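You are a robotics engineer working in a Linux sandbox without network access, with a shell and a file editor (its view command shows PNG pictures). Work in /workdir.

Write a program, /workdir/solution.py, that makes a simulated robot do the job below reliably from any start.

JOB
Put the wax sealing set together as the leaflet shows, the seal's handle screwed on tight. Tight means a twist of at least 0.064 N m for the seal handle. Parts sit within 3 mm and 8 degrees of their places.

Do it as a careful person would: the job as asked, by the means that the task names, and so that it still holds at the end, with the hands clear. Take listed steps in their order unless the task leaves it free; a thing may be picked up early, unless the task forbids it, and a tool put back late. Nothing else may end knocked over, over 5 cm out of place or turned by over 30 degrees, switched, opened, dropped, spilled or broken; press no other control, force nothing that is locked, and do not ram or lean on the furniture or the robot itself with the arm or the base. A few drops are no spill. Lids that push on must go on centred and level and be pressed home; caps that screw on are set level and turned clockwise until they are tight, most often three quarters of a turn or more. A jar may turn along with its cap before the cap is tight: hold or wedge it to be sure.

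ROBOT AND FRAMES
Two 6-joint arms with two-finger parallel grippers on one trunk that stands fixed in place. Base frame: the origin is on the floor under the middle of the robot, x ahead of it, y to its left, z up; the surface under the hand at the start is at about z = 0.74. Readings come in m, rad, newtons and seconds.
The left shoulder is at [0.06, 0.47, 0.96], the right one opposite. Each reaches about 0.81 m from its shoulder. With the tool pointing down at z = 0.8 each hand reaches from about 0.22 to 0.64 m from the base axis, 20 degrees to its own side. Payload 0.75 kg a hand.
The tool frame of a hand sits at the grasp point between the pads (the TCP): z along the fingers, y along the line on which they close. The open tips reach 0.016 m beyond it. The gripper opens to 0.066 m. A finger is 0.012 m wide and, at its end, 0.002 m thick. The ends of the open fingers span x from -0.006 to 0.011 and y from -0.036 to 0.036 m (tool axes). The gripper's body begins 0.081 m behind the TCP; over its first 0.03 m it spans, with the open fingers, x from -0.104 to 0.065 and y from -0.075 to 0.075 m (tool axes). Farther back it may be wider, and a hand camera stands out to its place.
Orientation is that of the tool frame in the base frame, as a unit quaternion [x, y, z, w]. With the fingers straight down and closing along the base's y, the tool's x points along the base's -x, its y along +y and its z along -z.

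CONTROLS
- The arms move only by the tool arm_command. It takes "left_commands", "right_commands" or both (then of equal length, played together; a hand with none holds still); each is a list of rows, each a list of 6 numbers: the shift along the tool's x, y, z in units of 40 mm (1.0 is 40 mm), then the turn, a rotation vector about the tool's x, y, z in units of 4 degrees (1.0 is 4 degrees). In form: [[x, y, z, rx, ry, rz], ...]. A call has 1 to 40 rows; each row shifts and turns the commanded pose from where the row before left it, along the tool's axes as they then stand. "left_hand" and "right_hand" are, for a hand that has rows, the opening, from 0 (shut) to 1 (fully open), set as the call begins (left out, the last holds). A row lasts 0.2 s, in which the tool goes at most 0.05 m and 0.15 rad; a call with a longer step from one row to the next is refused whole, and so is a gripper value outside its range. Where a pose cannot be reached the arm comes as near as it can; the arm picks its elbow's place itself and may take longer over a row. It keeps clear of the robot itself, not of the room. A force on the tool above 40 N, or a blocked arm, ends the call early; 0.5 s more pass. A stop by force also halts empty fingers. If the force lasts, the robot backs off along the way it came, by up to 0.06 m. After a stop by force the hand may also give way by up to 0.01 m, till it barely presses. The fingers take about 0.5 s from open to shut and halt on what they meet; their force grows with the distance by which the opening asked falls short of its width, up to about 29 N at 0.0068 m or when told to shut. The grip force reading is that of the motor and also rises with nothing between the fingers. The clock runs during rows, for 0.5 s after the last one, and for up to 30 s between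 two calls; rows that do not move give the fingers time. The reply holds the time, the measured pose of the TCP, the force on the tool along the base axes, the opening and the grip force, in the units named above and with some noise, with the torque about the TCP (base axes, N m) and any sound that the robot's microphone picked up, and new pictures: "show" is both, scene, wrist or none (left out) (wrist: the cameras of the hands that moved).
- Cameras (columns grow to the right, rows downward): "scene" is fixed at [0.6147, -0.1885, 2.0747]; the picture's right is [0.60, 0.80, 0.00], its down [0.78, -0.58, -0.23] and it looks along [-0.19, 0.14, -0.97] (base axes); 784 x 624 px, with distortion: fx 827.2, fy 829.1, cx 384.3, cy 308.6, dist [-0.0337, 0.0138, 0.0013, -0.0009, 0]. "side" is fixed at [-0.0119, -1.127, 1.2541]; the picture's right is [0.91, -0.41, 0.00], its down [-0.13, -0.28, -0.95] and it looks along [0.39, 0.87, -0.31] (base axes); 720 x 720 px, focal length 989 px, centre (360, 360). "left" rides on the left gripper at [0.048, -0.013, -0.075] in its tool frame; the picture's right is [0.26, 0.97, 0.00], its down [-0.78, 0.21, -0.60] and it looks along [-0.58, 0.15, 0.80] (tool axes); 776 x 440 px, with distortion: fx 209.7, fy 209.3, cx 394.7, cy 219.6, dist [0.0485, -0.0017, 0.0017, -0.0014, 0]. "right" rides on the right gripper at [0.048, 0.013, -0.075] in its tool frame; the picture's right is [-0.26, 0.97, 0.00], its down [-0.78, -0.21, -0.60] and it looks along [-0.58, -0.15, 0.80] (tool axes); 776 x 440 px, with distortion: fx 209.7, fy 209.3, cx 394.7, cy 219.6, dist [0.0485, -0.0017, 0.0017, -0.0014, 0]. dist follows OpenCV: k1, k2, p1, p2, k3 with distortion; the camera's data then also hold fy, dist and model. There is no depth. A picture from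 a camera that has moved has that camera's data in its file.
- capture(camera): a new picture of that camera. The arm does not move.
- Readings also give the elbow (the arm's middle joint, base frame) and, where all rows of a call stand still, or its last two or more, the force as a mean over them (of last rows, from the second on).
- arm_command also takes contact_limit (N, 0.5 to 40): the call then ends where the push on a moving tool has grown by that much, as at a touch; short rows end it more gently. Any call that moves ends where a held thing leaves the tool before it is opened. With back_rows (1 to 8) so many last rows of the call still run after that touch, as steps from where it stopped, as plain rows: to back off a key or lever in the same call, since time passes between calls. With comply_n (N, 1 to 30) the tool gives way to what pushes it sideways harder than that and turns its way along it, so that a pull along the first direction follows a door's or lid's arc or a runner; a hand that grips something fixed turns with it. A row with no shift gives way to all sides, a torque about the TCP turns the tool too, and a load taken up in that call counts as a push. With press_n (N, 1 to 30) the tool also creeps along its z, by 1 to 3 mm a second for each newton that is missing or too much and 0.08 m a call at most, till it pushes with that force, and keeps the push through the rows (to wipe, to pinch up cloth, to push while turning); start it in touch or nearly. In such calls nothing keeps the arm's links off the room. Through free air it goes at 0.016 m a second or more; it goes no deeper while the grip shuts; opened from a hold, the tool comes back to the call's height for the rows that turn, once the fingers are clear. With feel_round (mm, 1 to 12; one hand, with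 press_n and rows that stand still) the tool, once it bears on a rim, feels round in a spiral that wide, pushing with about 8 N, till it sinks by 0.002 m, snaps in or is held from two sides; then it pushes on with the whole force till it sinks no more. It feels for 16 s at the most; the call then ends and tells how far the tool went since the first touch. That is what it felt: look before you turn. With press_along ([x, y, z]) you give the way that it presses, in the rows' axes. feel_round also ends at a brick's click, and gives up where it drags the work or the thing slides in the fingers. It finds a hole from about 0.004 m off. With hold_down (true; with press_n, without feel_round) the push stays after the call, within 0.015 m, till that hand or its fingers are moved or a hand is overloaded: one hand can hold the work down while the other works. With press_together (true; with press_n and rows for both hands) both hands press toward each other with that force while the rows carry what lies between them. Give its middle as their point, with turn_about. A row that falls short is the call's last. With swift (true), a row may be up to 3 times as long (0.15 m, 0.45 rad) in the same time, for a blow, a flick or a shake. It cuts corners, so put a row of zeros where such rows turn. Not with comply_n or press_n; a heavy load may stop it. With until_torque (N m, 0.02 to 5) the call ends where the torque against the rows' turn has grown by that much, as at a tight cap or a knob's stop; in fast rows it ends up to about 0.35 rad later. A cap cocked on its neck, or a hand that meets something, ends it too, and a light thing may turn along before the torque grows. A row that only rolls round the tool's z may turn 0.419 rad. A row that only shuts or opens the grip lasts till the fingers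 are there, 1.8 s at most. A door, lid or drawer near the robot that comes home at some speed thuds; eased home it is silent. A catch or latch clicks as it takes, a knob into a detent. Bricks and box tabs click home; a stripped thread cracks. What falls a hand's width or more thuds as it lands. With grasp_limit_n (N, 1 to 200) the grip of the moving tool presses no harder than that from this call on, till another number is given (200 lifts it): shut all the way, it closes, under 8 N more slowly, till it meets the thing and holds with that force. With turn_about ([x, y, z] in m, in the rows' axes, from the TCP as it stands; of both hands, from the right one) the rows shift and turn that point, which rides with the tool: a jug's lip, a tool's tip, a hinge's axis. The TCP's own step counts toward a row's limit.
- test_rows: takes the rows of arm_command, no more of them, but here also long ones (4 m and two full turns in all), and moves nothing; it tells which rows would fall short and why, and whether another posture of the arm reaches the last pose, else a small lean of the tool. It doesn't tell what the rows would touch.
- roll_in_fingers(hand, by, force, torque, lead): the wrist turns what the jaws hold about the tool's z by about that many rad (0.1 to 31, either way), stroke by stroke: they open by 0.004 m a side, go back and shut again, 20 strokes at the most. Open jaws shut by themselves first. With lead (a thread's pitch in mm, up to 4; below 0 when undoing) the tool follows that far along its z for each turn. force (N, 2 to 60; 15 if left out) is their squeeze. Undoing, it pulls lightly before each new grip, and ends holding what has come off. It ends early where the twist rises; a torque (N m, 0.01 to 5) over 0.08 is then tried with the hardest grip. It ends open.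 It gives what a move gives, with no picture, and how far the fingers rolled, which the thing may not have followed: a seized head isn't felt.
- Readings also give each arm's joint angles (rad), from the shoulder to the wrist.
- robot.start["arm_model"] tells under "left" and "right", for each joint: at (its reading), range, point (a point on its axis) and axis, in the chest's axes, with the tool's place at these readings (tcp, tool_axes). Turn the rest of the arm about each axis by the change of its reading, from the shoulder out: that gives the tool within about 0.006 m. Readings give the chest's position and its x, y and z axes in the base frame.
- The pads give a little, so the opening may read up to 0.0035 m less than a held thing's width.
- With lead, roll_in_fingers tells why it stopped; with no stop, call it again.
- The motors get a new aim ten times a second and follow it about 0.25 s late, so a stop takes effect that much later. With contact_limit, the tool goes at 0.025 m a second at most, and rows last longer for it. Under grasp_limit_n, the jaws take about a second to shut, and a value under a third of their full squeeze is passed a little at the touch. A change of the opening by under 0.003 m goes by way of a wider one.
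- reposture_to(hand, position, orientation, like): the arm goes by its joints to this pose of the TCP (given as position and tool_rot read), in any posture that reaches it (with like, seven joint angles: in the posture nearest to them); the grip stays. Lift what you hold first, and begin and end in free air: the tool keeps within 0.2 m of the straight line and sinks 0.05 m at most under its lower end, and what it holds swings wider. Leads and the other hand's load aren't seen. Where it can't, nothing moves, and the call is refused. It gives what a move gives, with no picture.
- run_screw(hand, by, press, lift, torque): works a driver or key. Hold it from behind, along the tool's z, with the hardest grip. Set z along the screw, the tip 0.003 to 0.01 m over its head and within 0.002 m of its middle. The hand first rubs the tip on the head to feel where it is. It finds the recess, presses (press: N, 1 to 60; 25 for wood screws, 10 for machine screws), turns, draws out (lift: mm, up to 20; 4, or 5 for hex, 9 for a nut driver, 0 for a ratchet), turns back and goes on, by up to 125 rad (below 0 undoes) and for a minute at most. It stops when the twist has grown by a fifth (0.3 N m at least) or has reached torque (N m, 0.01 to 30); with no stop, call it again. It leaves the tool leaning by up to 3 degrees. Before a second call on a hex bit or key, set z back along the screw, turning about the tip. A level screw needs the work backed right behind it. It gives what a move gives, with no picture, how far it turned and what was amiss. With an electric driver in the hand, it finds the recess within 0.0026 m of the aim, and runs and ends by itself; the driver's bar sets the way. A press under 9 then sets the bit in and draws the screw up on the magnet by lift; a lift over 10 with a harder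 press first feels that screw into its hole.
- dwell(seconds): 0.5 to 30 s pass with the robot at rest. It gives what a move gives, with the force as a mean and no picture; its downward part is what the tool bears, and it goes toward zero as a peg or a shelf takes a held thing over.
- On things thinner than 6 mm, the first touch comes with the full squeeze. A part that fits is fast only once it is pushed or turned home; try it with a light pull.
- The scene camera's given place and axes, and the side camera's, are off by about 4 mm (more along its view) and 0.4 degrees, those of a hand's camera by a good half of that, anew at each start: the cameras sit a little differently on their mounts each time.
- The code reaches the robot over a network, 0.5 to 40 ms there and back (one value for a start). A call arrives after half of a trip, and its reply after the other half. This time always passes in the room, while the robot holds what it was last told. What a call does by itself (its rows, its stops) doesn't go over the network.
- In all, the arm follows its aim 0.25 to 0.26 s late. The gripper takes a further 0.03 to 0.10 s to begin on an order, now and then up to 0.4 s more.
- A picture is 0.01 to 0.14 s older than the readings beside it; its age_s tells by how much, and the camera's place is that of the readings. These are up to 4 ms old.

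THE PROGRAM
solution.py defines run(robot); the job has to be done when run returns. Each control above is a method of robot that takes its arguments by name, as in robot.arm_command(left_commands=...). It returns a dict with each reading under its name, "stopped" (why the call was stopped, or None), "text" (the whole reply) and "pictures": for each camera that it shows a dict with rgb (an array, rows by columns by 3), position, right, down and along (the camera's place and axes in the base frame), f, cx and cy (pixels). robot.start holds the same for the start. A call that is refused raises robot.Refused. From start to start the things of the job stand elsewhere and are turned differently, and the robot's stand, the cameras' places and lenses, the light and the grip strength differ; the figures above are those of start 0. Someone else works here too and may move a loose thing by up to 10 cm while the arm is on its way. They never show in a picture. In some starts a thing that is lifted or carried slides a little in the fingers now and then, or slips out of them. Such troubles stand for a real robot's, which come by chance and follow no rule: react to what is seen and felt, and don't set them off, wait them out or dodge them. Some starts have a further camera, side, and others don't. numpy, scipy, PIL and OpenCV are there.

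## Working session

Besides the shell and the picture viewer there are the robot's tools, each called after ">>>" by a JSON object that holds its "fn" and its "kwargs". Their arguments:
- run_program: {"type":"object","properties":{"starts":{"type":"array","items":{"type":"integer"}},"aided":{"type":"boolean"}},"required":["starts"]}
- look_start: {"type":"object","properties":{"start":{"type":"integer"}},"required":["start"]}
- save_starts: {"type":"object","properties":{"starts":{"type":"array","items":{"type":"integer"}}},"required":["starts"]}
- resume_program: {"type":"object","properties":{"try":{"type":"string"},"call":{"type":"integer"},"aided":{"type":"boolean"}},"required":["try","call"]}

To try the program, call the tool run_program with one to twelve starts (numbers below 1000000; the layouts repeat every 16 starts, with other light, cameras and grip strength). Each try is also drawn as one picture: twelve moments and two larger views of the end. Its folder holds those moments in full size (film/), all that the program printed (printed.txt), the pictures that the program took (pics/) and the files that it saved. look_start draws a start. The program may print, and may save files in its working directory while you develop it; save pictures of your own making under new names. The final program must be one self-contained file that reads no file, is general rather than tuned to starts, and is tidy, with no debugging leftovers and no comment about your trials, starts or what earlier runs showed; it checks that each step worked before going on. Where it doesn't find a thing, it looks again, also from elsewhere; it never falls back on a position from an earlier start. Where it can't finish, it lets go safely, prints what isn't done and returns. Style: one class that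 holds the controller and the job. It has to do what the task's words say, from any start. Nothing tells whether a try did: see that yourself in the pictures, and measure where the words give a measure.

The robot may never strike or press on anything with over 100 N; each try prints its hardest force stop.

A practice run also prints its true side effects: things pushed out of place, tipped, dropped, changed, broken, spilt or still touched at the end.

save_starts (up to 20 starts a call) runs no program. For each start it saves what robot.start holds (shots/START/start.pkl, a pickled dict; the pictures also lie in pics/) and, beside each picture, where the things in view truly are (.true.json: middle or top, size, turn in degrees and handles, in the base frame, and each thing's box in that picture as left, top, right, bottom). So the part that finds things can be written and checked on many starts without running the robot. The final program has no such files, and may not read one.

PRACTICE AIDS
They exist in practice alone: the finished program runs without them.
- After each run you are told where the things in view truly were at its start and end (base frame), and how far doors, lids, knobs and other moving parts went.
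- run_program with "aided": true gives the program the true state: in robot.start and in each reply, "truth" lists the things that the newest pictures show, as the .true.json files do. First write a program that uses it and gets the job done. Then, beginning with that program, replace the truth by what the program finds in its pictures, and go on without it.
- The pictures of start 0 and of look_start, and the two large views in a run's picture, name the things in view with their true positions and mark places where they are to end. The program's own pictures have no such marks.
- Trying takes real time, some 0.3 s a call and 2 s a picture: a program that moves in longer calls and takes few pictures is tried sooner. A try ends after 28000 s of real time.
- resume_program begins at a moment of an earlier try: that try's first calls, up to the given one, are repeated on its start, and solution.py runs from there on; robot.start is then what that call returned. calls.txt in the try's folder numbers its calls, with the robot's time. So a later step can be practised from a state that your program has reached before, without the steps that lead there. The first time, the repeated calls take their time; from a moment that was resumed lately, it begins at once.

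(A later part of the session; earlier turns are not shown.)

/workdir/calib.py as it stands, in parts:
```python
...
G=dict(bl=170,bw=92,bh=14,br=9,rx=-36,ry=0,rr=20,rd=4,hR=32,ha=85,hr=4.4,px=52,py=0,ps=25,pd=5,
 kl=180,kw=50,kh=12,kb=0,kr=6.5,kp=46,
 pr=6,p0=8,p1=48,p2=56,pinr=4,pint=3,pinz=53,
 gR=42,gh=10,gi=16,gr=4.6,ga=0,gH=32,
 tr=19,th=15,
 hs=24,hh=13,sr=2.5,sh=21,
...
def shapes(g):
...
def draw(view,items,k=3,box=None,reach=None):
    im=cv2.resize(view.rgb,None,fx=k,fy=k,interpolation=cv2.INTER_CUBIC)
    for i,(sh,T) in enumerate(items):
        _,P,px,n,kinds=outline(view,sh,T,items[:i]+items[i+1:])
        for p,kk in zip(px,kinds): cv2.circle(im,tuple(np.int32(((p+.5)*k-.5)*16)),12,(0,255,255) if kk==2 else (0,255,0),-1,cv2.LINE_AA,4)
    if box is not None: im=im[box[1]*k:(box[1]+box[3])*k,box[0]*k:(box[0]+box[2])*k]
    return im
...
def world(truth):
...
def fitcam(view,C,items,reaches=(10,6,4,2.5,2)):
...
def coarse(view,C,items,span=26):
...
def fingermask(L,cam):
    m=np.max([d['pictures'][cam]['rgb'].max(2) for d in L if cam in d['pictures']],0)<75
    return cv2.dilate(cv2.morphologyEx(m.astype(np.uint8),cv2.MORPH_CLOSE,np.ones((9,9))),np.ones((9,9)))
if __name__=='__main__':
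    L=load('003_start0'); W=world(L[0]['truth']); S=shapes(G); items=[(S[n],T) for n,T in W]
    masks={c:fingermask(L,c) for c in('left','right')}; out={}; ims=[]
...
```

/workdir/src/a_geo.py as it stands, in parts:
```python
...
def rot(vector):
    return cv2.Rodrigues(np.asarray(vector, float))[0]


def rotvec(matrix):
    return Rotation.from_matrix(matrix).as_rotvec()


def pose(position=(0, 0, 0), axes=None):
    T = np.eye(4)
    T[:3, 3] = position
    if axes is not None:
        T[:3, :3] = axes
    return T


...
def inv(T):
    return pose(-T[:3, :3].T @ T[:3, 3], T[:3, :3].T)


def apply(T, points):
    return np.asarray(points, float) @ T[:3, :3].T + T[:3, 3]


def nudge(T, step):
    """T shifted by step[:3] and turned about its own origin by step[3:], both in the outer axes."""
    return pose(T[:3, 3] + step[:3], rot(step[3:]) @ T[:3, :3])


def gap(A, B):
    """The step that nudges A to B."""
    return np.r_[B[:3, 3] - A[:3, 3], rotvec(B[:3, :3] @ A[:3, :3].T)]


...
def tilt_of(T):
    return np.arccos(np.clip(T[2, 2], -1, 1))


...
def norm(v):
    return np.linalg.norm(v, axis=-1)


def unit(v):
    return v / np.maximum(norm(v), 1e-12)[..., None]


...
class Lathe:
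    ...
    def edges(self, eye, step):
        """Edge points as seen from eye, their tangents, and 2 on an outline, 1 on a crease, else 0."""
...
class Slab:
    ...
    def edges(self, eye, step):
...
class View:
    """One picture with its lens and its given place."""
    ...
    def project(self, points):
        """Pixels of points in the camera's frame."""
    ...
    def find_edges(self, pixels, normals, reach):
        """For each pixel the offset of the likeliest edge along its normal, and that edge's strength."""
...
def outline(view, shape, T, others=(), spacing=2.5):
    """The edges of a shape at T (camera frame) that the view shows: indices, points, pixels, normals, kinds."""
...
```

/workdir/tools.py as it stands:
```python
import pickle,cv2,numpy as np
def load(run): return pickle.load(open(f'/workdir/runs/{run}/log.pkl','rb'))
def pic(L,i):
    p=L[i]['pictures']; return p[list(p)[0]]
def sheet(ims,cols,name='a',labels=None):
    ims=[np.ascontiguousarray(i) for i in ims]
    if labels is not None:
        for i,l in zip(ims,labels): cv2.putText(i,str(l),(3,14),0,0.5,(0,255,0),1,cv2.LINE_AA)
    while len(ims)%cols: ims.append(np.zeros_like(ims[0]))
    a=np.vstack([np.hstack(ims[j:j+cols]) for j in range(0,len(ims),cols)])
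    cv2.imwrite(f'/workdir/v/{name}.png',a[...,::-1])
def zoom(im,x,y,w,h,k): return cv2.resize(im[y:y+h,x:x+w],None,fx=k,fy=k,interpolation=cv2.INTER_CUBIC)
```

>>> {"fn": "run_program", "kwargs": {"starts": [0,7,10], "aided": true}}

```text
start 0: the program ran to its end; ended at 185 s after 77 calls; force stops 0; side effects: none; picture: runs/004_start0/film.png
truly, at the start (base frame, m): sealing set board middle [0.515, 0.005, 0.747], turned -78.0 degrees; tealight middle [0.521, 0.21, 0.747], turned 20.0 degrees; stove pillar middle [0.377, 0.136, 0.773], turned -79.0 degrees; stove pillar middle [0.386, 0.091, 0.773], turned -79.0 degrees; stove pillar middle [0.395, 0.046, 0.773], turned -79.0 degrees; stove ring middle [0.514, -0.255, 0.745], turned 140.0 degrees; melting spoon middle [0.347, -0.108, 0.748], turned -88.0 degrees; square seal head middle [0.457, -0.146, 0.75], turned -77.0 degrees; seal handle middle [0.512, -0.135, 0.773], turned -162.0 degrees; pillar rack middle [0.39, 0.068, 0.746], turned -79.0 degrees; letter-m type block middle [0.426, 0.33, 0.752], turned -87.0 degrees; maple washi roll middle [0.306, -0.454, 0.755], turned -90.0 degrees; daisy washi roll middle [0.379, -0.454, 0.747], turned -90.0 degrees; starry washi roll middle [0.452, -0.454, 0.747], turned -90.0 degrees; letter-u type block middle [0.511, 0.335, 0.752], turned -94.0 degrees; letter-t type block middle [0.411, 0.41, 0.752], turned -85.0 degrees
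truly, at the end (base frame, m): sealing set board middle [0.515, 0.005, 0.747], turned -78.0 degrees; tealight middle [0.521, 0.21, 0.747], turned 20.0 degrees; stove pillar middle [0.377, 0.136, 0.773], turned -79.0 degrees; stove pillar middle [0.386, 0.091, 0.773], turned -79.0 degrees; stove pillar middle [0.395, 0.046, 0.773], turned -79.0 degrees; stove ring middle [0.514, -0.255, 0.745], turned 140.0 degrees; melting spoon middle [0.347, -0.108, 0.748], turned -88.0 degrees; square seal head middle [0.457, -0.146, 0.75], turned -77.0 degrees; seal handle middle [0.512, -0.135, 0.773], turned -162.0 degrees; maple washi roll middle [0.306, -0.454, 0.755], turned -90.0 degrees; spotted washi roll middle [0.306, -0.527, 0.747], turned -90.0 degrees; letter-w type block middle [0.376, 0.483, 0.752], turned -86.0 degrees; daisy washi roll middle [0.379, -0.454, 0.747], turned -90.0 degrees; maple washi roll middle [0.379, -0.527, 0.747], turned -90.0 degrees; locking wedge middle [0.361, 0.55, 0.75], turned -10.0 degrees; letter-t type block middle [0.411, 0.41, 0.752], turned -85.0 degrees
 0.066 0.0 q [0.789, 0.649, 0.0, 1.175, 0.199, 1.037, -0.572] None
66 right rnd t156.1 cmd [ 0.4765 -0.1005  0.8837] err mm [ -1.   -0.8 -13.6] deg [-0.9  1.1  0.2] F [3.6, 4.5, -3.5] T [0.16, -0.05, 0.0] w 0.066 0.0 q [0.784, 0.543, 0.0, 1.499, -0.257, 0.691, 0.522] None
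67 right rnd t158.5 cmd [ 0.345  -0.2089  0.9001] err mm [-0.9  3.  -4.5] deg [-0.6  0.5  0.2] F [5.6, 6.1, -2.2] T [-0.18, 0.11, 0.03] w 0.066 0.0 q [0.74, 0.012, 0.0, 2.222, 0.037, 0.45, -0.07] None
68 right rnd t160.7 cmd [ 0.3617 -0.2056  0.875 ] err mm [-0.  -1.6  2.3] deg [ 0.2 -0.4  0. ] F [-4.8, -5.5, 0.0] T [0.08, -0.11, 0.06] w 0.066 0.0 q [0.792, 0.154, 0.0, 2.063, -0.251, 0.661, 0.684] None
69 right rnd t164.0 cmd [ 0.3684 -0.0811  0.8943] err mm [-0.8 -1.1  3. ] deg [-0.1 -0.4  0.1] F [-6.2, -4.6, 1.2] T [0.02, -0.13, -0.05] w 0.066 0.1 q [0.759, 0.323, 0.0, 1.815, 0.634, 0.628, -1.148] None
70 right rnd t167.8 cmd [ 0.4893 -0.1215  0.9199] err mm [-0.5 -2.4  2.1] deg [-0.   0.2 -0.3] F [-7.2, -7.5, 0.4] T [0.18, -0.06, 0.12] w 0.066 0.0 q [0.808, 0.461, 0.0, 1.494, -0.513, 0.805, 1.002] None
71 right rnd t170.1 cmd [ 0.3536 -0.0281  0.8711] err mm [ 1.8 -3.6  1.9] deg [-0.  -0.3 -0.5] F [-3.4, -5.4, 1.1] T [0.03, 0.03, -0.01] w 0.066 0.1 q [1.025, 0.49, 0.0, 1.557, -0.182, 0.756, 0.452] None
72 right rnd t172.1 cmd [ 0.3829 -0.0065  0.8714] err mm [-1.3 -1.   2.5] deg [-0.4 -0.3  0.2] F [-3.4, -3.7, 0.9] T [-0.18, 0.1, 0.04] w 0.066 0.1 q [0.932, 0.55, 0.0, 1.471, 0.138, 0.682, -0.307] None
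73 right rnd t174.6 cmd [ 0.4226 -0.1854  0.8856] err mm [ -2.5   0.5 -11.5] deg [-0.7  1.4  0. ] F [3.5, 2.8, -3.4] T [0.15, -0.11, -0.02] w 0.066 0.1 q [0.663, 0.476, 0.0, 1.525, 0.016, 1.157, -0.806] None
74 right rnd t177.8 cmd [0.3424 0.0521 0.9276] err mm [ 0.  -3.7  1.8] deg [-0.6 -0.2 -0.2] F [-5.2, -10.5, -0.8] T [-0.17, 0.14, 0.01] w 0.066 0.0 q [1.11, 0.578, 0.0, 1.229, -0.141, 0.901, 0.297] None
75 right rnd t179.6 cmd [ 0.3564 -0.036   0.887 ] err mm [ -2.    0.7 -12.4] deg [-1.7  0.7 -0.2] F [5.9, 8.8, -1.6] T [-0.15, 0.16, -0.07] w 0.066 0.0 q [1.004, 0.417, 0.0, 1.719, -0.15, 0.511, 0.244] None
76 right  t182.1 cmd [ 0.35 -0.2   1.  ] err mm [-1.8  0.  -7.6] deg [-1.   0.9 -0. ] F [-0.1, 0.4, -5.1] T [0.09, -0.15, 0.0] w 0.066 0.1 q [0.775, 0.047, 0.0, 1.749, -0.047, 1.201, 0.264] None
77 right  t185.3 cmd [ 0.26 -0.45  1.02] err mm [1.  0.2 0.4] deg [0.3 0.  0.1] F [5.9, 2.3, 0.7] T [0.02, -0.24, -0.01] w 0.066 0.1 q [0.094, -0.517, 0.0, 2.187, 0.007, 1.471, -0.084] None

start 7: the program ran to its end; ended at 183 s after 77 calls; force stops 0; side effects: none; picture: runs/004_start7/film.png
truly, at the start (base frame, m): sealing set board middle [0.52, 0.003, 0.747], turned -90.0 degrees; tealight middle [0.489, 0.216, 0.747], turned 53.0 degrees; stove pillar middle [0.403, 0.176, 0.773], turned -92.0 degrees; stove pillar middle [0.401, 0.13, 0.773], turned -92.0 degrees; stove pillar middle [0.399, 0.084, 0.773], turned -92.0 degrees; stove ring middle [0.491, -0.225, 0.745], turned -129.0 degrees; melting spoon middle [0.351, -0.201, 0.748], turned -96.0 degrees; square seal head middle [0.368, -0.07, 0.75], turned 110.0 degrees; seal handle middle [0.424, 0.275, 0.773], turned -82.0 degrees; pillar rack middle [0.4, 0.107, 0.746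], turned -92.0 degrees; letter-m type block middle [0.426, 0.33, 0.752], turned -87.0 degrees; letter-t type block middle [0.411, 0.41, 0.752], turned -85.0 degrees; letter-u type block middle [0.511, 0.335, 0.752], turned -94.0 degrees; sealing set leaflet middle [0.685, -0.052, 0.873], turned -88.0 degrees
truly, at the end (base frame, m): sealing set board middle [0.52, 0.003, 0.747], turned -90.0 degrees; tealight middle [0.489, 0.216, 0.747], turned 53.0 degrees; stove pillar middle [0.403, 0.176, 0.773], turned -92.0 degrees; stove pillar middle [0.401, 0.13, 0.773], turned -92.0 degrees; stove pillar middle [0.399, 0.084, 0.773], turned -92.0 degrees; stove ring middle [0.491, -0.225, 0.745], turned -129.0 degrees; melting spoon middle [0.351, -0.201, 0.748], turned -96.0 degrees; square seal head middle [0.368, -0.07, 0.75], turned 110.0 degrees; seal handle middle [0.424, 0.275, 0.773], turned -82.0 degrees; maple washi roll middle [0.306, -0.454, 0.755], turned -90.0 degrees; spotted washi roll middle [0.306, -0.527, 0.747], turned -90.0 degrees; letter-w type block middle [0.376, 0.483, 0.752], turned -86.0 degrees; daisy washi roll middle [0.379, -0.454, 0.747], turned -90.0 degrees; locking wedge middle [0.361, 0.55, 0.75], turned -10.0 degrees; maple washi roll middle [0.379, -0.527, 0.747], turned -90.0 degrees; letter-t type block middle [0.411, 0.41, 0.752], turned -85.0 degrees
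648, 0.0, 1.18, 0.202, 1.031, -0.574] None
66 right rnd t153.8 cmd [ 0.4765 -0.1005  0.8837] err mm [ -1.9  -1.2 -15.1] deg [-0.7  1.5 -0.1] F [9.0, 8.9, -2.5] T [-0.04, 0.12, -0.03] w 0.0657 0.0 q [0.782, 0.543, 0.0, 1.504, -0.244, 0.688, 0.518] None
67 right rnd t156.1 cmd [ 0.345  -0.2089  0.9001] err mm [-1.8  2.5 -4.5] deg [-0.5  0.7 -0.1] F [7.3, 7.8, -1.7] T [-0.22, 0.16, 0.02] w 0.0657 0.1 q [0.74, 0.009, 0.0, 2.225, 0.042, 0.45, -0.068] None
68 right rnd t158.2 cmd [ 0.3617 -0.2056  0.875 ] err mm [-1.4 -1.6  3.8] deg [ 0.5 -0.3 -0.2] F [-4.8, -7.1, 0.0] T [0.22, -0.06, 0.0] w 0.0657 0.0 q [0.792, 0.145, 0.0, 2.068, -0.239, 0.658, 0.679] None
69 right rnd t161.5 cmd [ 0.3684 -0.0811  0.8943] err mm [-1.7 -1.   3.4] deg [ 0.1 -0.1 -0.3] F [-8.0, -6.1, -0.5] T [0.06, -0.22, -0.12] w 0.0657 0.1 q [0.759, 0.321, 0.0, 1.819, 0.639, 0.627, -1.145] None
70 right rnd t165.2 cmd [ 0.4893 -0.1215  0.9199] err mm [-1.7 -2.8  2.5] deg [ 0.4  0.1 -0.4] F [-5.7, -7.2, 0.2] T [0.23, -0.05, 0.1] w 0.0657 0.2 q [0.808, 0.456, 0.0, 1.503, -0.511, 0.799, 1.007] None
71 right rnd t167.6 cmd [ 0.3536 -0.0281  0.8711] err mm [ 0.9 -2.7  6.8] deg [ 0.3 -0.2 -0.2] F [-4.3, -8.5, -0.6] T [0.17, -0.16, 0.04] w 0.0657 0.0 q [1.025, 0.482, 0.0, 1.553, -0.173, 0.763, 0.442] None
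72 right rnd t169.5 cmd [ 0.3829 -0.0065  0.8714] err mm [-2.1 -2.5  3.4] deg [-0.   0.3 -0. ] F [-7.2, -8.6, 1.7] T [-0.17, 0.1, -0.02] w 0.0657 0.1 q [0.929, 0.546, 0.0, 1.477, 0.154, 0.686, -0.314] None
73 right rnd t172.0 cmd [ 0.4226 -0.1854  0.8856] err mm [ -2.4   0.6 -10.7] deg [-0.3  1.1 -0.3] F [9.1, 7.5, -2.8] T [0.21, -0.16, -0.03] w 0.0657 0.1 q [0.661, 0.471, 0.0, 1.532, 0.019, 1.148, -0.803] None
74 right rnd t175.2 cmd [0.3424 0.0521 0.9276] err mm [ 0.8 -3.3  2.4] deg [-0.4  0.2 -0.4] F [-5.3, -12.4, -0.5] T [-0.21, 0.17, -0.04] w 0.0657 0.2 q [1.107, 0.578, 0.0, 1.227, -0.133, 0.901, 0.293] None
75 right rnd t176.9 cmd [ 0.3564 -0.036   0.887 ] err mm [ -2.    1.  -11.6] deg [-1.1  1.  -0.4] F [5.8, 11.7, -2.0] T [-0.2, 0.18, -0.01] w 0.0657 0.1 q [1.0, 0.415, 0.0, 1.721, -0.129, 0.508, 0.229] None
76 right  t179.4 cmd [ 0.35 -0.2   1.  ] err mm [ -2.9  -1.7 -10.8] deg [-1.1  1.5  0.2] F [-0.7, 0.3, -5.3] T [0.13, -0.23, 0.04] w 0.0657 0.1 q [0.771, 0.047, 0.0, 1.759, -0.042, 1.197, 0.257] None
77 right  t182.5 cmd [ 0.26 -0.45  1.02] err mm [3.5 1.3 0.2] deg [ 0.9  0.3 -0. ] F [7.2, 2.2, 1.3] T [0.07, -0.23, 0.01] w 0.0657 0.0 q [0.089, -0.506, 0.0, 2.182, 0.016, 1.47, -0.087] None

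start 10: the program ran to its end; ended at 184 s after 77 calls; force stops 0; side effects: none; picture: runs/004_start10/film.png
truly, at the start (base frame, m): sealing set board middle [0.501, 0.007, 0.747], turned 98.0 degrees; tealight middle [0.537, 0.204, 0.747], turned 133.0 degrees; stove pillar middle [0.394, 0.151, 0.773], turned -90.0 degrees; stove pillar middle [0.393, 0.105, 0.773], turned -90.0 degrees; stove pillar middle [0.393, 0.059, 0.773], turned -90.0 degrees; stove ring middle [0.49, -0.186, 0.745], turned -171.0 degrees; melting spoon middle [0.383, -0.165, 0.748], turned -103.0 degrees; square seal head middle [0.375, 0.282, 0.75], turned -27.0 degrees; seal handle middle [0.382, -0.055, 0.773], turned 41.0 degrees; pillar rack middle [0.393, 0.082, 0.746], turned -90.0 degrees; letter-m type block middle [0.426, 0.33, 0.752], turned -87.0 degrees; letter-u type block middle [0.511, 0.335, 0.752], turned -94.0 degrees; letter-t type block middle [0.411, 0.41, 0.752], turned -85.0 degrees; maple washi roll middle [0.306, -0.454, 0.755], turned -90.0 degrees; daisy washi roll middle [0.379, -0.454, 0.747], turned -90.0 degrees; starry washi roll middle [0.452, -0.454, 0.747], turned -90.0 degrees
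truly, at the end (base frame, m): sealing set board middle [0.501, 0.007, 0.747], turned 98.0 degrees; tealight middle [0.537, 0.204, 0.747], turned 133.0 degrees; stove pillar middle [0.394, 0.151, 0.773], turned -90.0 degrees; stove pillar middle [0.393, 0.105, 0.773], turned -90.0 degrees; stove pillar middle [0.393, 0.059, 0.773], turned -90.0 degrees; stove ring middle [0.49, -0.186, 0.745], turned -171.0 degrees; melting spoon middle [0.383, -0.165, 0.748], turned -103.0 degrees; square seal head middle [0.375, 0.282, 0.75], turned -27.0 degrees; seal handle middle [0.382, -0.055, 0.773], turned 41.0 degrees; maple washi roll middle [0.306, -0.454, 0.755], turned -90.0 degrees; spotted washi roll middle [0.306, -0.527, 0.747], turned -90.0 degrees; daisy washi roll middle [0.379, -0.454, 0.747], turned -90.0 degrees; letter-w type block middle [0.376, 0.483, 0.752], turned -86.0 degrees; maple washi roll middle [0.379, -0.527, 0.747], turned -90.0 degrees; locking wedge middle [0.361, 0.55, 0.75], turned -10.0 degrees; letter-t type block middle [0.411, 0.41, 0.752], turned -85.0 degrees
0.651, 0.0, 1.175, 0.194, 1.035, -0.569] None
66 right rnd t155.3 cmd [ 0.4765 -0.1005  0.8837] err mm [ -0.1  -2.5 -14.3] deg [-1.4  1.1  0. ] F [9.3, 8.3, -2.0] T [-0.09, 0.19, -0.06] w 0.0659 0.2 q [0.782, 0.546, 0.0, 1.497, -0.26, 0.695, 0.522] None
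67 right rnd t157.7 cmd [ 0.345  -0.2089  0.9001] err mm [-0.5  1.1 -6.7] deg [-0.8  0.8 -0. ] F [5.7, 7.2, -3.0] T [-0.22, 0.13, 0.02] w 0.0659 0.1 q [0.735, 0.016, 0.0, 2.224, 0.04, 0.45, -0.075] None
68 right rnd t159.8 cmd [ 0.3617 -0.2056  0.875 ] err mm [-0.1 -0.7  2.7] deg [ 0.1 -0.5 -0.3] F [-4.3, -6.5, -0.2] T [0.22, -0.09, 0.01] w 0.0659 0.0 q [0.796, 0.154, 0.0, 2.061, -0.253, 0.663, 0.693] None
69 right rnd t163.2 cmd [ 0.3684 -0.0811  0.8943] err mm [-1.5 -1.5  3. ] deg [ 0.2 -0.5 -0. ] F [-7.3, -5.8, 0.4] T [0.03, -0.19, -0.08] w 0.0659 0.1 q [0.759, 0.321, 0.0, 1.822, 0.641, 0.623, -1.155] None
70 right rnd t166.9 cmd [ 0.4893 -0.1215  0.9199] err mm [ 0.1 -1.5  3.3] deg [ 0.2 -0.2 -0.1] F [-4.4, -4.8, 0.5] T [0.13, -0.05, 0.03] w 0.0659 0.1 q [0.808, 0.461, 0.0, 1.492, -0.517, 0.799, 1.005] None
71 right rnd t169.3 cmd [ 0.3536 -0.0281  0.8711] err mm [ 1.2 -1.6  3.4] deg [ 0.1 -0.4 -0.5] F [-3.3, -5.8, 2.1] T [-0.18, 0.07, -0.04] w 0.0659 0.1 q [1.028, 0.489, 0.0, 1.553, -0.185, 0.756, 0.457] None
72 right rnd t171.2 cmd [ 0.3829 -0.0065  0.8714] err mm [-0.7 -1.1  2.6] deg [-0.  -0.3 -0.1] F [-6.1, -8.2, 0.4] T [0.15, -0.2, -0.05] w 0.0659 0.1 q [0.93, 0.55, 0.0, 1.473, 0.141, 0.677, -0.307] None
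73 right rnd t173.8 cmd [ 0.4226 -0.1854  0.8856] err mm [ -1.1   0.3 -11.6] deg [-0.7  0.9 -0.3] F [8.6, 7.1, -2.2] T [0.18, -0.19, -0.04] w 0.0659 0.1 q [0.663, 0.475, 0.0, 1.531, 0.01, 1.147, -0.801] None
74 right rnd t177.0 cmd [0.3424 0.0521 0.9276] err mm [ 1.5 -3.2  2.1] deg [-0.3 -0.3 -0.3] F [-3.2, -6.2, 0.6] T [-0.21, 0.19, -0.05] w 0.0659 0.1 q [1.108, 0.578, 0.0, 1.23, -0.141, 0.892, 0.297] None
75 right rnd t178.7 cmd [ 0.3564 -0.036   0.887 ] err mm [ -1.1  -2.  -13.9] deg [-1.6  0.6 -0.2] F [5.5, 10.1, -3.1] T [-0.22, 0.09, -0.04] w 0.0659 0.0 q [0.998, 0.415, 0.0, 1.73, -0.15, 0.501, 0.241] None
76 right  t181.3 cmd [ 0.35 -0.2   1.  ] err mm [ -2.   -1.1 -10.2] deg [-0.8  1.  -0. ] F [1.6, 1.9, -4.5] T [0.1, -0.18, 0.0] w 0.0659 0.1 q [0.771, 0.045, 0.0, 1.759, -0.044, 1.192, 0.26] None
77 right  t184.4 cmd [ 0.26 -0.45  1.02] err mm [ 0.9  0.9 -2.3] deg [ 0.5 -0.1 -0.2] F [8.1, 2.0, 1.1] T [-0.02, -0.25, 0.01] w 0.0659 0.0 q [0.096, -0.518, 0.0, 2.197, 0.009, 1.461, -0.075] None
```

```bash
cd /workdir; cat > ba.py <<'E'
from calib import *
import sys,os
from scipy.sparse import lil_matrix
G.update(px=55,hR=31,ha=90,ga=90,gH=31,gr=4.7,kr=6.4,hr=4.2,sz=12,hz=12,hx0=45,hx1=52,nx=45)
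if os.path.exists('v/G.pkl'): G.update(pickle.load(open('v/G.pkl','rb')))
runs=['003_start0','004_start0','004_start7','004_start10']
if os.path.exists('v/ba.pkl'): Ws,cams=pickle.load(open('v/ba.pkl','rb'))
else: Ws,cams={}, {}
views={}
for r in runs:
    L=load(r); s=r.split('_')[1]; Ws.setdefault(s,world(L[0]['truth'])); S=shapes(G); items=[(S[n],T) for n,T in Ws[s]]
    Lo=[d for d in L if d['tag'] not in('fing','fing2')]
    masks={c:fingermask(Lo,c) for c in('left','right')}
    for i,d in enumerate(L):
        for c in('left','right'):
            if c in d['pictures'] and i>0 and d['tag'] not in('fing','fing2') and not(r==runs[0] and i in(56,57)):
                v=View(d['pictures'][c]); v.masked=masks[c]; views[r,i]=v
                if (r,i) not in cams:
                    prev=[(k,cams[k]) for k in cams if k[0]==r and cams[k][0]==c and cams[k][2]>.7]
                    C=coarse(v,v.given,items) if not prev else nudge(v.given,np.median([gap(views[k].given,w[1]) for k,w in prev],0))
                    C,q,n=fitcam(v,C,items); cams[r,i]=[c,C,q,n]
    del L,Lo
print(len(cams),np.sort([round(c[2],2) for c in cams.values()])[:30])
fixed={'bl','bw','bh','ry','py','ha','ga','kl','kw','kb','kp','p2','gR','hp'}
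if len(sys.argv)>2: fixed-=set(sys.argv[2].split(','))
free=[k for k in G if k not in fixed]
for reach in eval(sys.argv[1]):
    S=shapes(G); SP=[shapes({**G,k:G[k]+1e-4}) for k in free]
    keys=[k for k in cams if cams[k][2]>.55]; io={}; n=len(free)
    for s in Ws:
        for j in range(len(Ws[s])): io[s,j]=n; n+=6
    ic={k:n+6*i for i,k in enumerate(keys)}; n+=6*len(keys)
    H=np.zeros((n,n)); b=np.zeros(n); stat={}
    rel={name:[j for j,k in enumerate(free) if any(np.abs(a-c).max()>0 if a.shape==c.shape else True for a,c in [(S[name].edges(np.array([.05,.03,.1]),.002)[0],SP[j][name].edges(np.array([.05,.03,.1]),.002)[0])])] for name in S}
    for k in keys:
        v=views[k]; C=cams[k][1]; s=k[0].split('_')[1]; loc=[(S[nm],inv(C)@T) for nm,T in Ws[s]]; good=tot=0
        for j,(nm,T) in enumerate(Ws[s]):
            (keep,step),P,px,N,kd=outline(v,*loc[j],loc[:j]+loc[j+1:])
            if len(P)<5: continue
            o,st=v.find_edges(px,N,reach); w=(st>.25)/(1+(o/(reach/5))**2)**2
            good+=(np.abs(o)<.7).sum(); tot+=len(o)
            a=stat.setdefault(nm,[]); a+=list(o[st>.25])
            f=lambda C,T,P:((v.project(apply(inv(C)@T,P))-px)*N).sum(1)
            E=np.eye(6)*1e-6; J=[f(nudge(C,e),T,P)/1e-6 for e in E]+[f(C,nudge(T,e),P)/1e-6 for e in E]; idx=list(range(ic[k],ic[k]+6))+list(range(io[s,j],io[s,j]+6))
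            eye=inv(loc[j][1])[:3,3]; n0=len(S[nm].edges(eye,step)[0])
            for g in rel[nm]:
                Q=SP[g][nm].edges(eye,step)[0]
                if len(Q)==n0: J.append(f(C,T,Q[keep])/1e-4); idx.append(g)
            J=np.array(J).T; H[np.ix_(idx,idx)]+=J.T@(J*w[:,None]); b[idx]+=J.T@(w*o)
        cams[k][2]=good/tot
        H[ic[k]:ic[k]+6,ic[k]:ic[k]+6]+=np.diag([1e4]*3+[1e3]*3)
    for g in range(len(free)): H[g,g]+=3
    for r in runs[1:]:
        s=r.split('_')[1]; W0=world(pickle.load(open(f'shots/{s[5:]}/start.pkl','rb')).get('truth') or __import__('json').load(open(f'shots/{s[5:]}/pics/000_scene.true.json'))['things'])
        for j,(nm,T) in enumerate(Ws[s]):
            T0=min([U for m,U in W0 if m==nm] or [T],key=lambda U:norm(U[:3,3]-T[:3,3]))
            sg=np.array([3e-4,3e-4,2e-6,2e-5,2e-5,.01])
            if nm=='pillar': sg[2]=3e-4
            if nm=='spoon': sg=np.array([.003,.003,1e-4,.01,.01,.02])
            sl=slice(io[s,j],io[s,j]+6); H[sl,sl]+=np.diag(1/sg**2); b[sl]+=gap(T,T0)/sg**2
    x=np.linalg.solve(H,b)
    for g,k in enumerate(free): G[k]+=float(np.clip(x[g],-1.5,1.5))
    for (s,j),i in io.items(): Ws[s][j][1]=nudge(Ws[s][j][1],x[i:i+6])
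    for k,i in ic.items(): cams[k][1]=nudge(cams[k][1],x[i:i+6])
    print(reach,len(keys),{k:round(float(np.mean(np.abs(a)<.5)),2) for k,a in stat.items()})
print({k:round(v,2) for k,v in G.items()})
for s in Ws: print(s,[(n,round(T[2,3],4),round(np.degrees(tilt_of(T)),1)) for n,T in Ws[s] if n in('spoon','pillar')])
pickle.dump(G,open('v/G.pkl','wb')); pickle.dump((Ws,cams),open('v/ba.pkl','wb'))
S=shapes(G); ims=[]
for i,box in((7,(350,0,130,130)),(46,(380,205,130,130)),(46,(340,110,130,130)),(44,(370,50,130,130)),(44,(260,70,130,130)),(7,(110,80,130,130)),(50,(320,90,130,130)),(36,(350,0,130,130)),(53,(330,80,130,130))):
    C=cams[runs[0],i][1]; ims.append(draw(views[runs[0],i],[(S[n],inv(C)@T) for n,T in Ws['start0']],4,box))
sheet(ims,3)
E
time python3 ba.py "[5,5,4,4,3,3,2.5,2,2,2]"
```

```text
152 [0.41 0.41 0.42 0.42 0.42 0.43 0.43 0.44 0.45 0.46 0.47 0.5  0.5  0.51 0.52 0.52 0.53 0.54 0.54 0.55 0.55 0.57 0.58 0.59 0.59 0.59 0.6  0.61 0.63 0.65]
5 131 {'board': 0.68, 'tealight': 0.55, 'pillar': 0.61, 'ring': 0.68, 'handle': 0.38, 'rack': 0.58, 'spoon': 0.25, 'head': 0.44}
5 123 {'board': 0.79, 'tealight': 0.68, 'pillar': 0.74, 'ring': 0.83, 'handle': 0.53, 'rack': 0.7, 'spoon': 0.28, 'head': 0.59}
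4 123 {'board': 0.81, 'tealight': 0.74, 'pillar': 0.81, 'ring': 0.94, 'handle': 0.67, 'rack': 0.76, 'spoon': 0.33, 'head': 0.64}
4 123 {'board': 0.81, 'tealight': 0.76, 'pillar': 0.83, 'ring': 0.94, 'handle': 0.73, 'rack': 0.78, 'spoon': 0.35, 'head': 0.66}
3 123 {'board': 0.81, 'tealight': 0.78, 'pillar': 0.84, 'ring': 0.95, 'handle': 0.78, 'rack': 0.79, 'spoon': 0.43, 'head': 0.68}
3 123 {'board': 0.81, 'tealight': 0.78, 'pillar': 0.85, 'ring': 0.95, 'handle': 0.81, 'rack': 0.79, 'spoon': 0.43, 'head': 0.69}
2.5 123 {'board': 0.81, 'tealight': 0.79, 'pillar': 0.85, 'ring': 0.95, 'handle': 0.88, 'rack': 0.8, 'spoon': 0.51, 'head': 0.71}
2 123 {'board': 0.8, 'tealight': 0.79, 'pillar': 0.85, 'ring': 0.95, 'handle': 0.89, 'rack': 0.81, 'spoon': 0.56, 'head': 0.73}
2 123 {'board': 0.8, 'tealight': 0.79, 'pillar': 0.85, 'ring': 0.95, 'handle': 0.89, 'rack': 0.81, 'spoon': 0.58, 'head': 0.74}
2 123 {'board': 0.8, 'tealight': 0.79, 'pillar': 0.85, 'ring': 0.95, 'handle': 0.89, 'rack': 0.81, 'spoon': 0.6, 'head': 0.75}
{'bl': 170, 'bw': 92, 'bh': 14, 'br': 10.35, 'rx': -36.04, 'ry': 0, 'rr': 19.59, 'rd': 2.59, 'hR': 31.06, 'ha': 90, 'hr': 3.97, 'px': 54.03, 'py': 0, 'ps': 25.04, 'pd': 3.53, 'kl': 180, 'kw': 50, 'kh': 11.6, 'kb': 0, 'kr': 5.99, 'kp': 46, 'pr': 6.0, 'p0': 7.14, 'p1': 48.96, 'p2': 56, 'pinr': 3.87, 'pint': 2.92, 'pinz': 54.2, 'gR': 42, 'gh': 9.44, 'gi': 17.06, 'gr': 4.38, 'ga': 90, 'gH': 31.05, 'tr': 18.49, 'th': 15.03, 'hs': 23.66, 'hh': 12.01, 'sr': 1.88, 'sh': 20.58, 'f_r': 7.01, 'f_z': 13.32, 'n_r': 6.27, 'n_z': 23.48, 'a_r': 11.6, 'a_z': 41.2, 'b_r': 11.84, 'b_z': 56.7, 'c_r': 8.92, 'c_z': 63.55, 'sR': 20.91, 'sz': 14.11, 'st': -0.25, 'si': 14.23, 'sb': 10.29, 'so': 14.91, 'nw': 5.9, 'nx': 45.84, 'hx0': 45.42, 'hx1': 51.56, 'hx2': 101.24, 'hr0': 3.26, 'hr1':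 5.24, 'hr2': 5.24, 'hz': 13.49, 'hp': 0}
start0 [('pillar', np.float64(0.7447), np.float64(0.0)), ('pillar', np.float64(0.7447), np.float64(0.0)), ('pillar', np.float64(0.7446), np.float64(0.0)), ('spoon', np.float64(0.7405), np.float64(6.3))]
start7 [('pillar', np.float64(0.7446), np.float64(0.0)), ('pillar', np.float64(0.7447), np.float64(0.0)), ('pillar', np.float64(0.7447), np.float64(0.0)), ('spoon', np.float64(0.7405), np.float64(6.1))]
start10 [('pillar', np.float64(0.7447), np.float64(0.0)), ('pillar', np.float64(0.7448), np.float64(0.0)), ('pillar', np.float64(0.7447), np.float64(0.0)), ('spoon', np.float64(0.7405), np.float64(7.2))]
real	6m0.267s
user	5m49.495s
sys	0m11.133s
```

View /workdir/v/a.png

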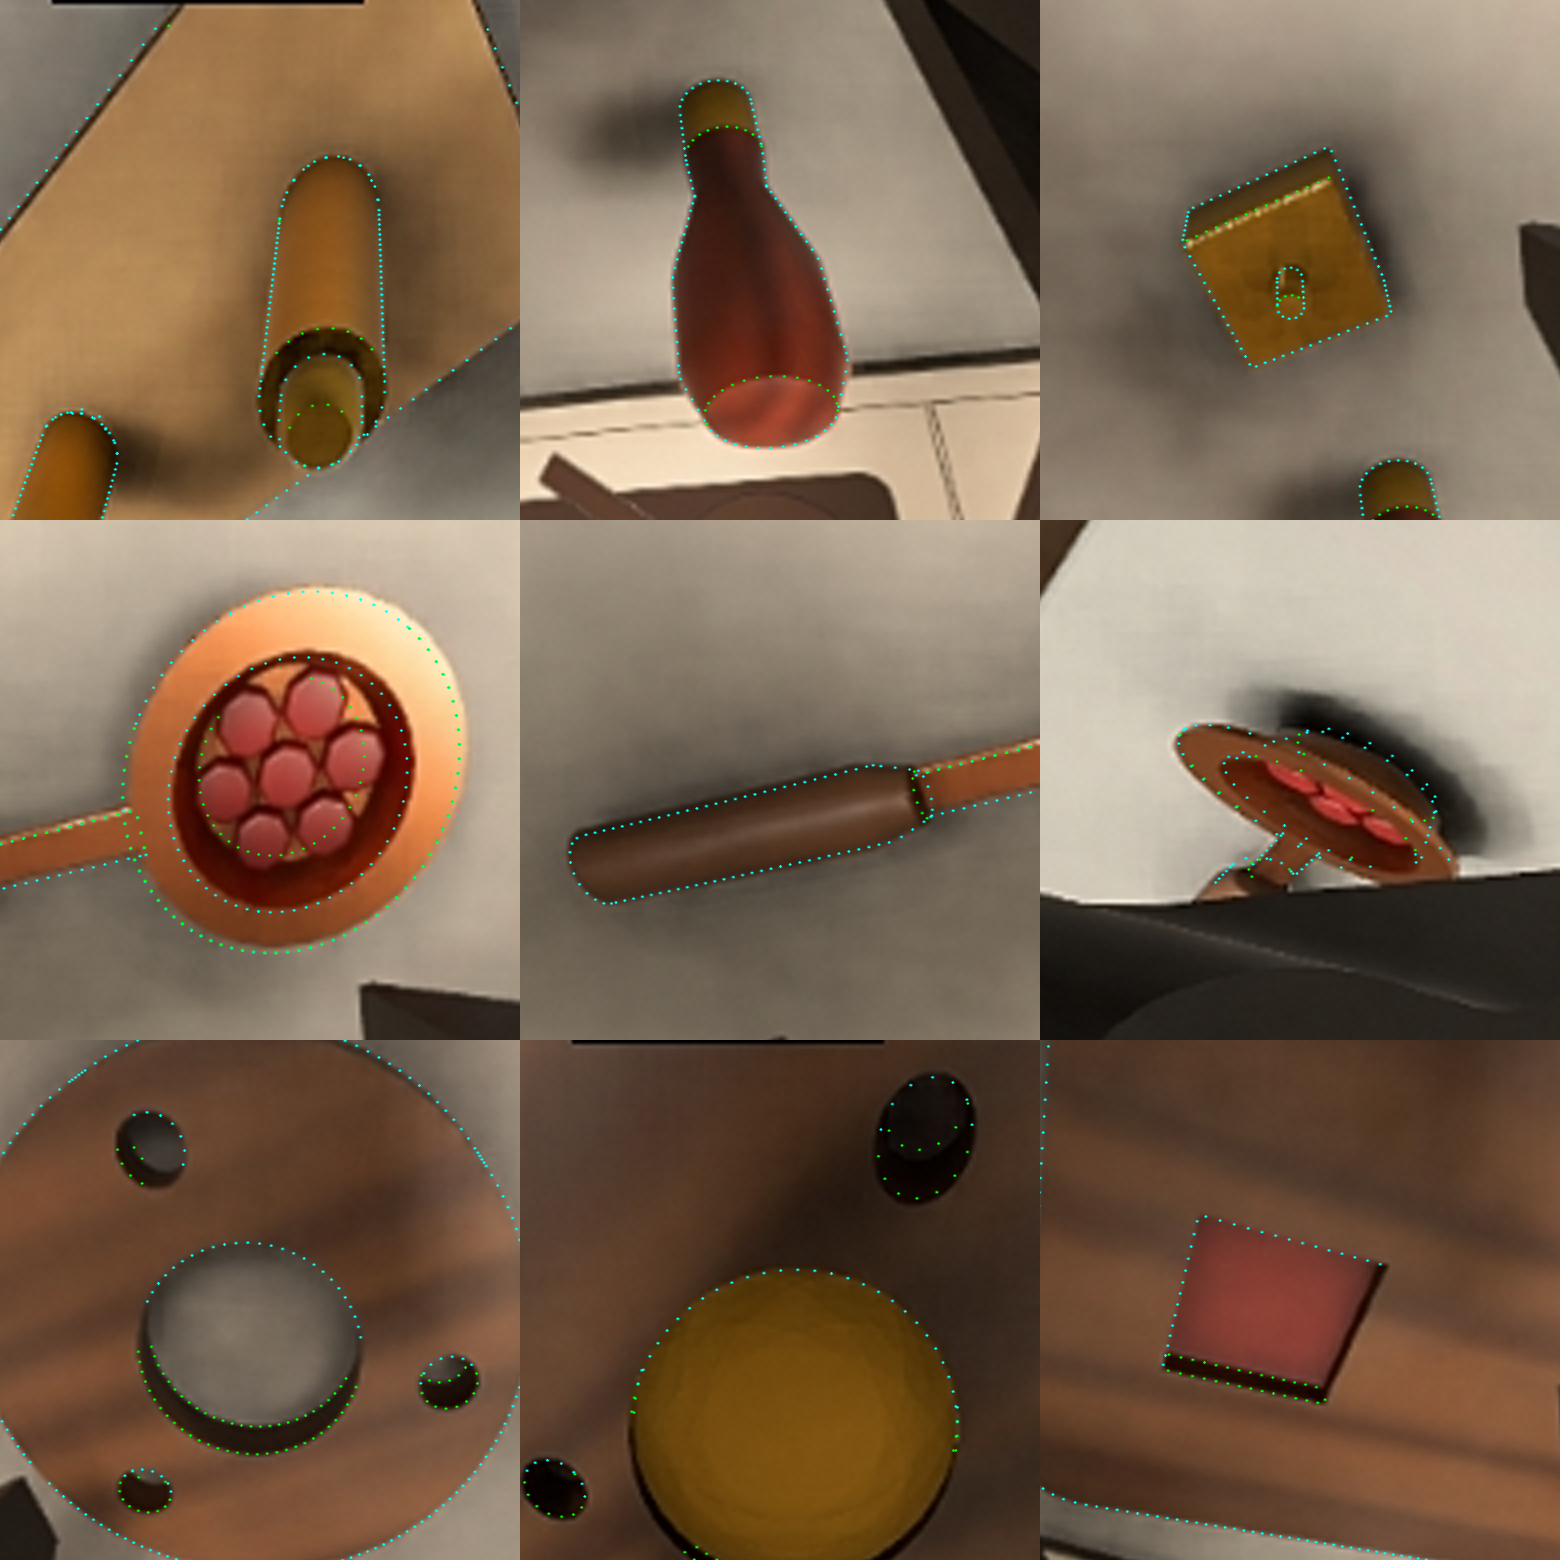

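```bash
cd /workdir; cat > kin.py <<'E'
from calib import *
SIDE={'left':1,'right':-1}
PTS=np.array([[0,0,0],[0,0,0],[.05955,0,.3],[.05955,0,.6],[.05955,0,.6],[.05955,0,.6]])
def fk(h,q,frames=False):
    s=-SIDE[h]; A=np.array([[0,0,s],[0,1,0],[0,1,0],[0,0,s],[0,1,0],[0,0,s]],float)
    T=pose((.06,-.47*s,.96)); F=[]
    for a,p,v in zip(A,PTS,q):
        R=rot(a*v); T=T@pose(p-R@p,R); F.append((apply(T,p),T[:3,:3]@a,T))
    T=T@pose((.05955,0,.7997))
    return (T,F) if frames else T
def ik(h,T,q):
    q=np.array(q,float)
    for _ in range(8):
        U,F=fk(h,q,True); J=np.array([np.r_[np.cross(a,U[:3,3]-p),a] for p,a,_ in F]).T
        q+=np.linalg.solve(J,gap(U,T))
    return q
def grav(h,q):
    U,F=fk(h,q,True); M=[(1,.8,(.02,0,.2)),(2,.6,(.06,0,.45)),(4,.3,(.06,0,.64)),(5,.65,(.045,0,.70))]
    return np.array([sum(np.cross(apply(F[k][2],c)-p,[0,0,-9.81*m])@a for k,m,c in M if k>=j) for j,(p,a,_) in enumerate(F)])
def mount(h):
    s=SIDE[h]; z=unit(np.array([-.048,.013*s,.066])); 
    return None
if __name__=='__main__':
    Ws,cams=pickle.load(open('v/ba.pkl','rb'))
    for rs in (['003_start0','004_start0'],['004_start7'],['004_start10']):
      Ls={r:load(r) for r in rs}
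      for h in SIDE:
        D=[]; Ms=[]
        for (r,i),(c,C,qq,n) in cams.items():
            if r in rs and c==h:
                d=Ls[r][i]; Tr=pose(d[h+'_position'],Rotation.from_quat(d[h+'_tool_rot']).as_matrix()); v=View(d['pictures'][h])
                Ms.append(inv(Tr)@v.given)
                if qq>.76 and n>250: D.append((v.given,np.delete(d[h+'_joint angles'],2),C,np.delete(Ls[r][i-1].get(h+'_joint angles',d[h+'_joint angles']),2),i))
        M=pose(np.mean([m[:3,3] for m in Ms],0),Rotation.from_matrix([m[:3,:3] for m in Ms]).mean().as_matrix())
        if rs[0]=='004_start7': print(h,'mount',M[:3,3]*1e3,np.round(rotvec(M[:3,:3]),5).tolist())
        Q=[ik(h,g@inv(M),q) for g,q,C,p,i in D]; Gv=[grav(h,q) for q in Q]; Sg=[np.sign(d[1]-d[3]) for d in D]
        for mode in(0,1,2):
            def res(x):
                out=[]
                for q,g,sg,d in zip(Q,Gv,Sg,D):
                    dq=x[:6]+(mode>0)*x[12:18]*g+(mode>1)*(x[18:24]*sg+x[24:30]*np.tanh(g/.03))
                    out.append(gap(fk(h,q+dq)@nudge(M,x[6:12]),d[2])/([.0005]*3+[.002]*3))
                return np.r_[np.ravel(out),x/([.04]*6+[.003]*3+[.005]*3+[.01,.01,.01,.05,.05,.1]+[.02]*12)]
            r=least_squares(res,np.zeros(30),loss='soft_l1'); e=r.fun[:-30].reshape(-1,6)*([.5]*3+[.115]*3)
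            x=r.x; print(rs[-1],h,len(D),mode,'rms',e.std(0).round(2),'off',np.degrees(x[:6]).round(1),'mnt',(x[6:9]*1e3).round(1))
            if mode==2: print('    comp',np.degrees(x[12:18]).round(2),'dir',np.degrees(x[18:24]).round(2),'gsign',np.degrees(x[24:]).round(2))
    L=load('004_start0'); idx=[i for i,d in enumerate(L) if d['tag']=='fing']
    sheet([pic(L,idx[i])['rgb'][100:440,150:650] for i in (0,2,5,7,9,12)],3)
    idx=[i for i,d in enumerate(L) if 'side' in d['pictures']]
    sheet([zoom(pic(L,i)['rgb'],200,0,360,400,2) for i in idx[3:5]],2,'b')
E
time python3 kin.py
```

```text
004_start0 left 28 0 rms [0.33 1.06 0.63 0.07 0.08 0.04] off [-0.3 -0.3  0.4  1.6 -1.6 -0.5] mnt [ 6.   0.2 -1.9]
004_start0 left 28 1 rms [0.31 1.02 0.53 0.07 0.09 0.03] off [-0.3 -0.6  0.4  1.6 -1.5 -0.5] mnt [ 5.6  0.2 -1.6]
004_start0 left 28 2 rms [0.26 1.   0.49 0.07 0.1  0.03] off [-0.3 -0.5  0.4  1.6 -1.3 -0.5] mnt [ 5.5  0.2 -1.6]
    comp [ 0.    0.03  0.03  0.1  -0.   -0.14] dir [ 0.02  0.01 -0.02  0.01 -0.01  0.02] gsign [ 0.   -0.11  0.09  0.03 -0.26 -0.18]
004_start0 right 30 0 rms [0.33 0.46 0.59 0.14 0.1  0.1 ] off [ 0.5  0.1  0.5 -1.2 -0.8 -1. ] mnt [ 4.2  2.3 -0.6]
004_start0 right 30 1 rms [0.33 0.45 0.56 0.14 0.09 0.1 ] off [ 0.5  0.1  0.1 -1.2 -0.8 -1. ] mnt [ 4.4  2.2 -0.4]
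004_start0 right 30 2 rms [0.34 0.43 0.56 0.14 0.09 0.1 ] off [ 0.5  0.1  0.  -1.2 -0.2 -1. ] mnt [ 4.3  2.2 -0.3]
    comp [ 0.   -0.01  0.14 -0.48 -0.23  0.38] dir [ 0.01  0.01  0.01  0.01 -0.01 -0.  ] gsign [-0.    0.02  0.01  0.02 -0.57  0.56]
left mount [ 47.653 -12.291 -75.194] [-0.54357, -0.41936, 1.26421]
004_start7 left 18 0 rms [0.53 1.54 1.34 0.17 0.18 0.08] off [ 1.4 -1.   1.2 -1.4 -2.7  1.4] mnt [ 0.9  0.8 -1.8]
004_start7 left 18 1 rms [0.44 1.59 0.82 0.19 0.2  0.05] off [ 1.4 -2.1  2.  -1.4 -2.7  1.5] mnt [ 1.   1.1 -0.6]
004_start7 left 18 2 rms [0.47 1.58 0.77 0.18 0.19 0.05] off [ 1.4 -1.8  1.9 -1.4 -2.7  1.5] mnt [ 0.8  1.2 -0.7]
    comp [ 0.    0.13 -0.3   0.74  0.71 -0.49] dir [-0.01 -0.02 -0.01  0.02  0.07 -0.01] gsign [ 0.   -0.37  0.39 -0.03 -0.17 -0.8 ]
right mount [ 48.091  12.735 -75.696] [-0.44792, -0.58276, 1.75944]
004_start7 right 14 0 rms [0.72 0.73 0.76 0.06 0.14 0.03] off [ 0.8  0.7 -0.7 -3.2  1.  -4.6] mnt [-3.5  0.3  3. ]
004_start7 right 14 1 rms [0.6  0.62 0.64 0.06 0.16 0.03] off [ 0.8  1.   0.6 -3.2  1.2 -4.6] mnt [-2.7  0.2  2. ]
004_start7 right 14 2 rms [0.61 0.64 0.58 0.06 0.16 0.02] off [ 0.8  0.9  0.5 -3.2  1.  -4.6] mnt [-2.8  0.2  1.7]
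    comp [ 0.   -0.01 -0.45 -0.47 -0.9  -0.22] dir [-0.01 -0.04 -0.03  0.03 -0.04  0.05] gsign [-0.    0.2   0.12 -0.01  0.23 -0.3 ]
004_start10 left 5 0 rms [0.43 0.41 0.38 0.06 0.06 0.05] off [ 0.6  0.6 -1.1 -2.3  2.2  2.6] mnt [-0.2 -0.1 -2. ]
004_start10 left 5 1 rms [0.37 0.43 0.33 0.07 0.05 0.04] off [ 0.6  0.9 -0.9 -2.4  2.2  2.7] mnt [-0.1  0.  -2.6]
004_start10 left 5 2 rms [0.36 0.42 0.07 0.06 0.05 0.02] off [ 0.6  0.4  0.4 -2.1  2.   2.6] mnt [-1.2  0.1 -1. ]
    comp [-0.   -0.03 -0.4   0.   -0.15  0.08] dir [ 0.06 -0.02  0.13  0.05  0.13  0.02] gsign [-0.    0.1   0.09  0.24  0.4   0.1 ]
004_start10 right 20 0 rms [0.39 0.96 0.48 0.09 0.09 0.07] off [-0.5  0.4 -0.3  0.1  1.2 -0. ] mnt [-1.4  3.6  1. ]
004_start10 right 20 1 rms [0.34 0.99 0.32 0.1  0.09 0.06] off [-0.5  0.9 -0.9  0.1  1.1 -0. ] mnt [-1.4  3.8  0.5]
004_start10 right 20 2 rms [0.32 0.99 0.33 0.1  0.09 0.06] off [-0.5  0.7 -0.7  0.1  0.9 -0.1] mnt [-1.4  3.8  0.5]
    comp [ 0.   -0.05  0.14 -0.16 -0.18 -0.09] dir [ 0.01 -0.01 -0.02 -0.02 -0.01 -0.02] gsign [ 0.    0.17 -0.16 -0.    0.25 -0.12]
real	2m44.050s
user	2m43.417s
sys	0m0.672s
```

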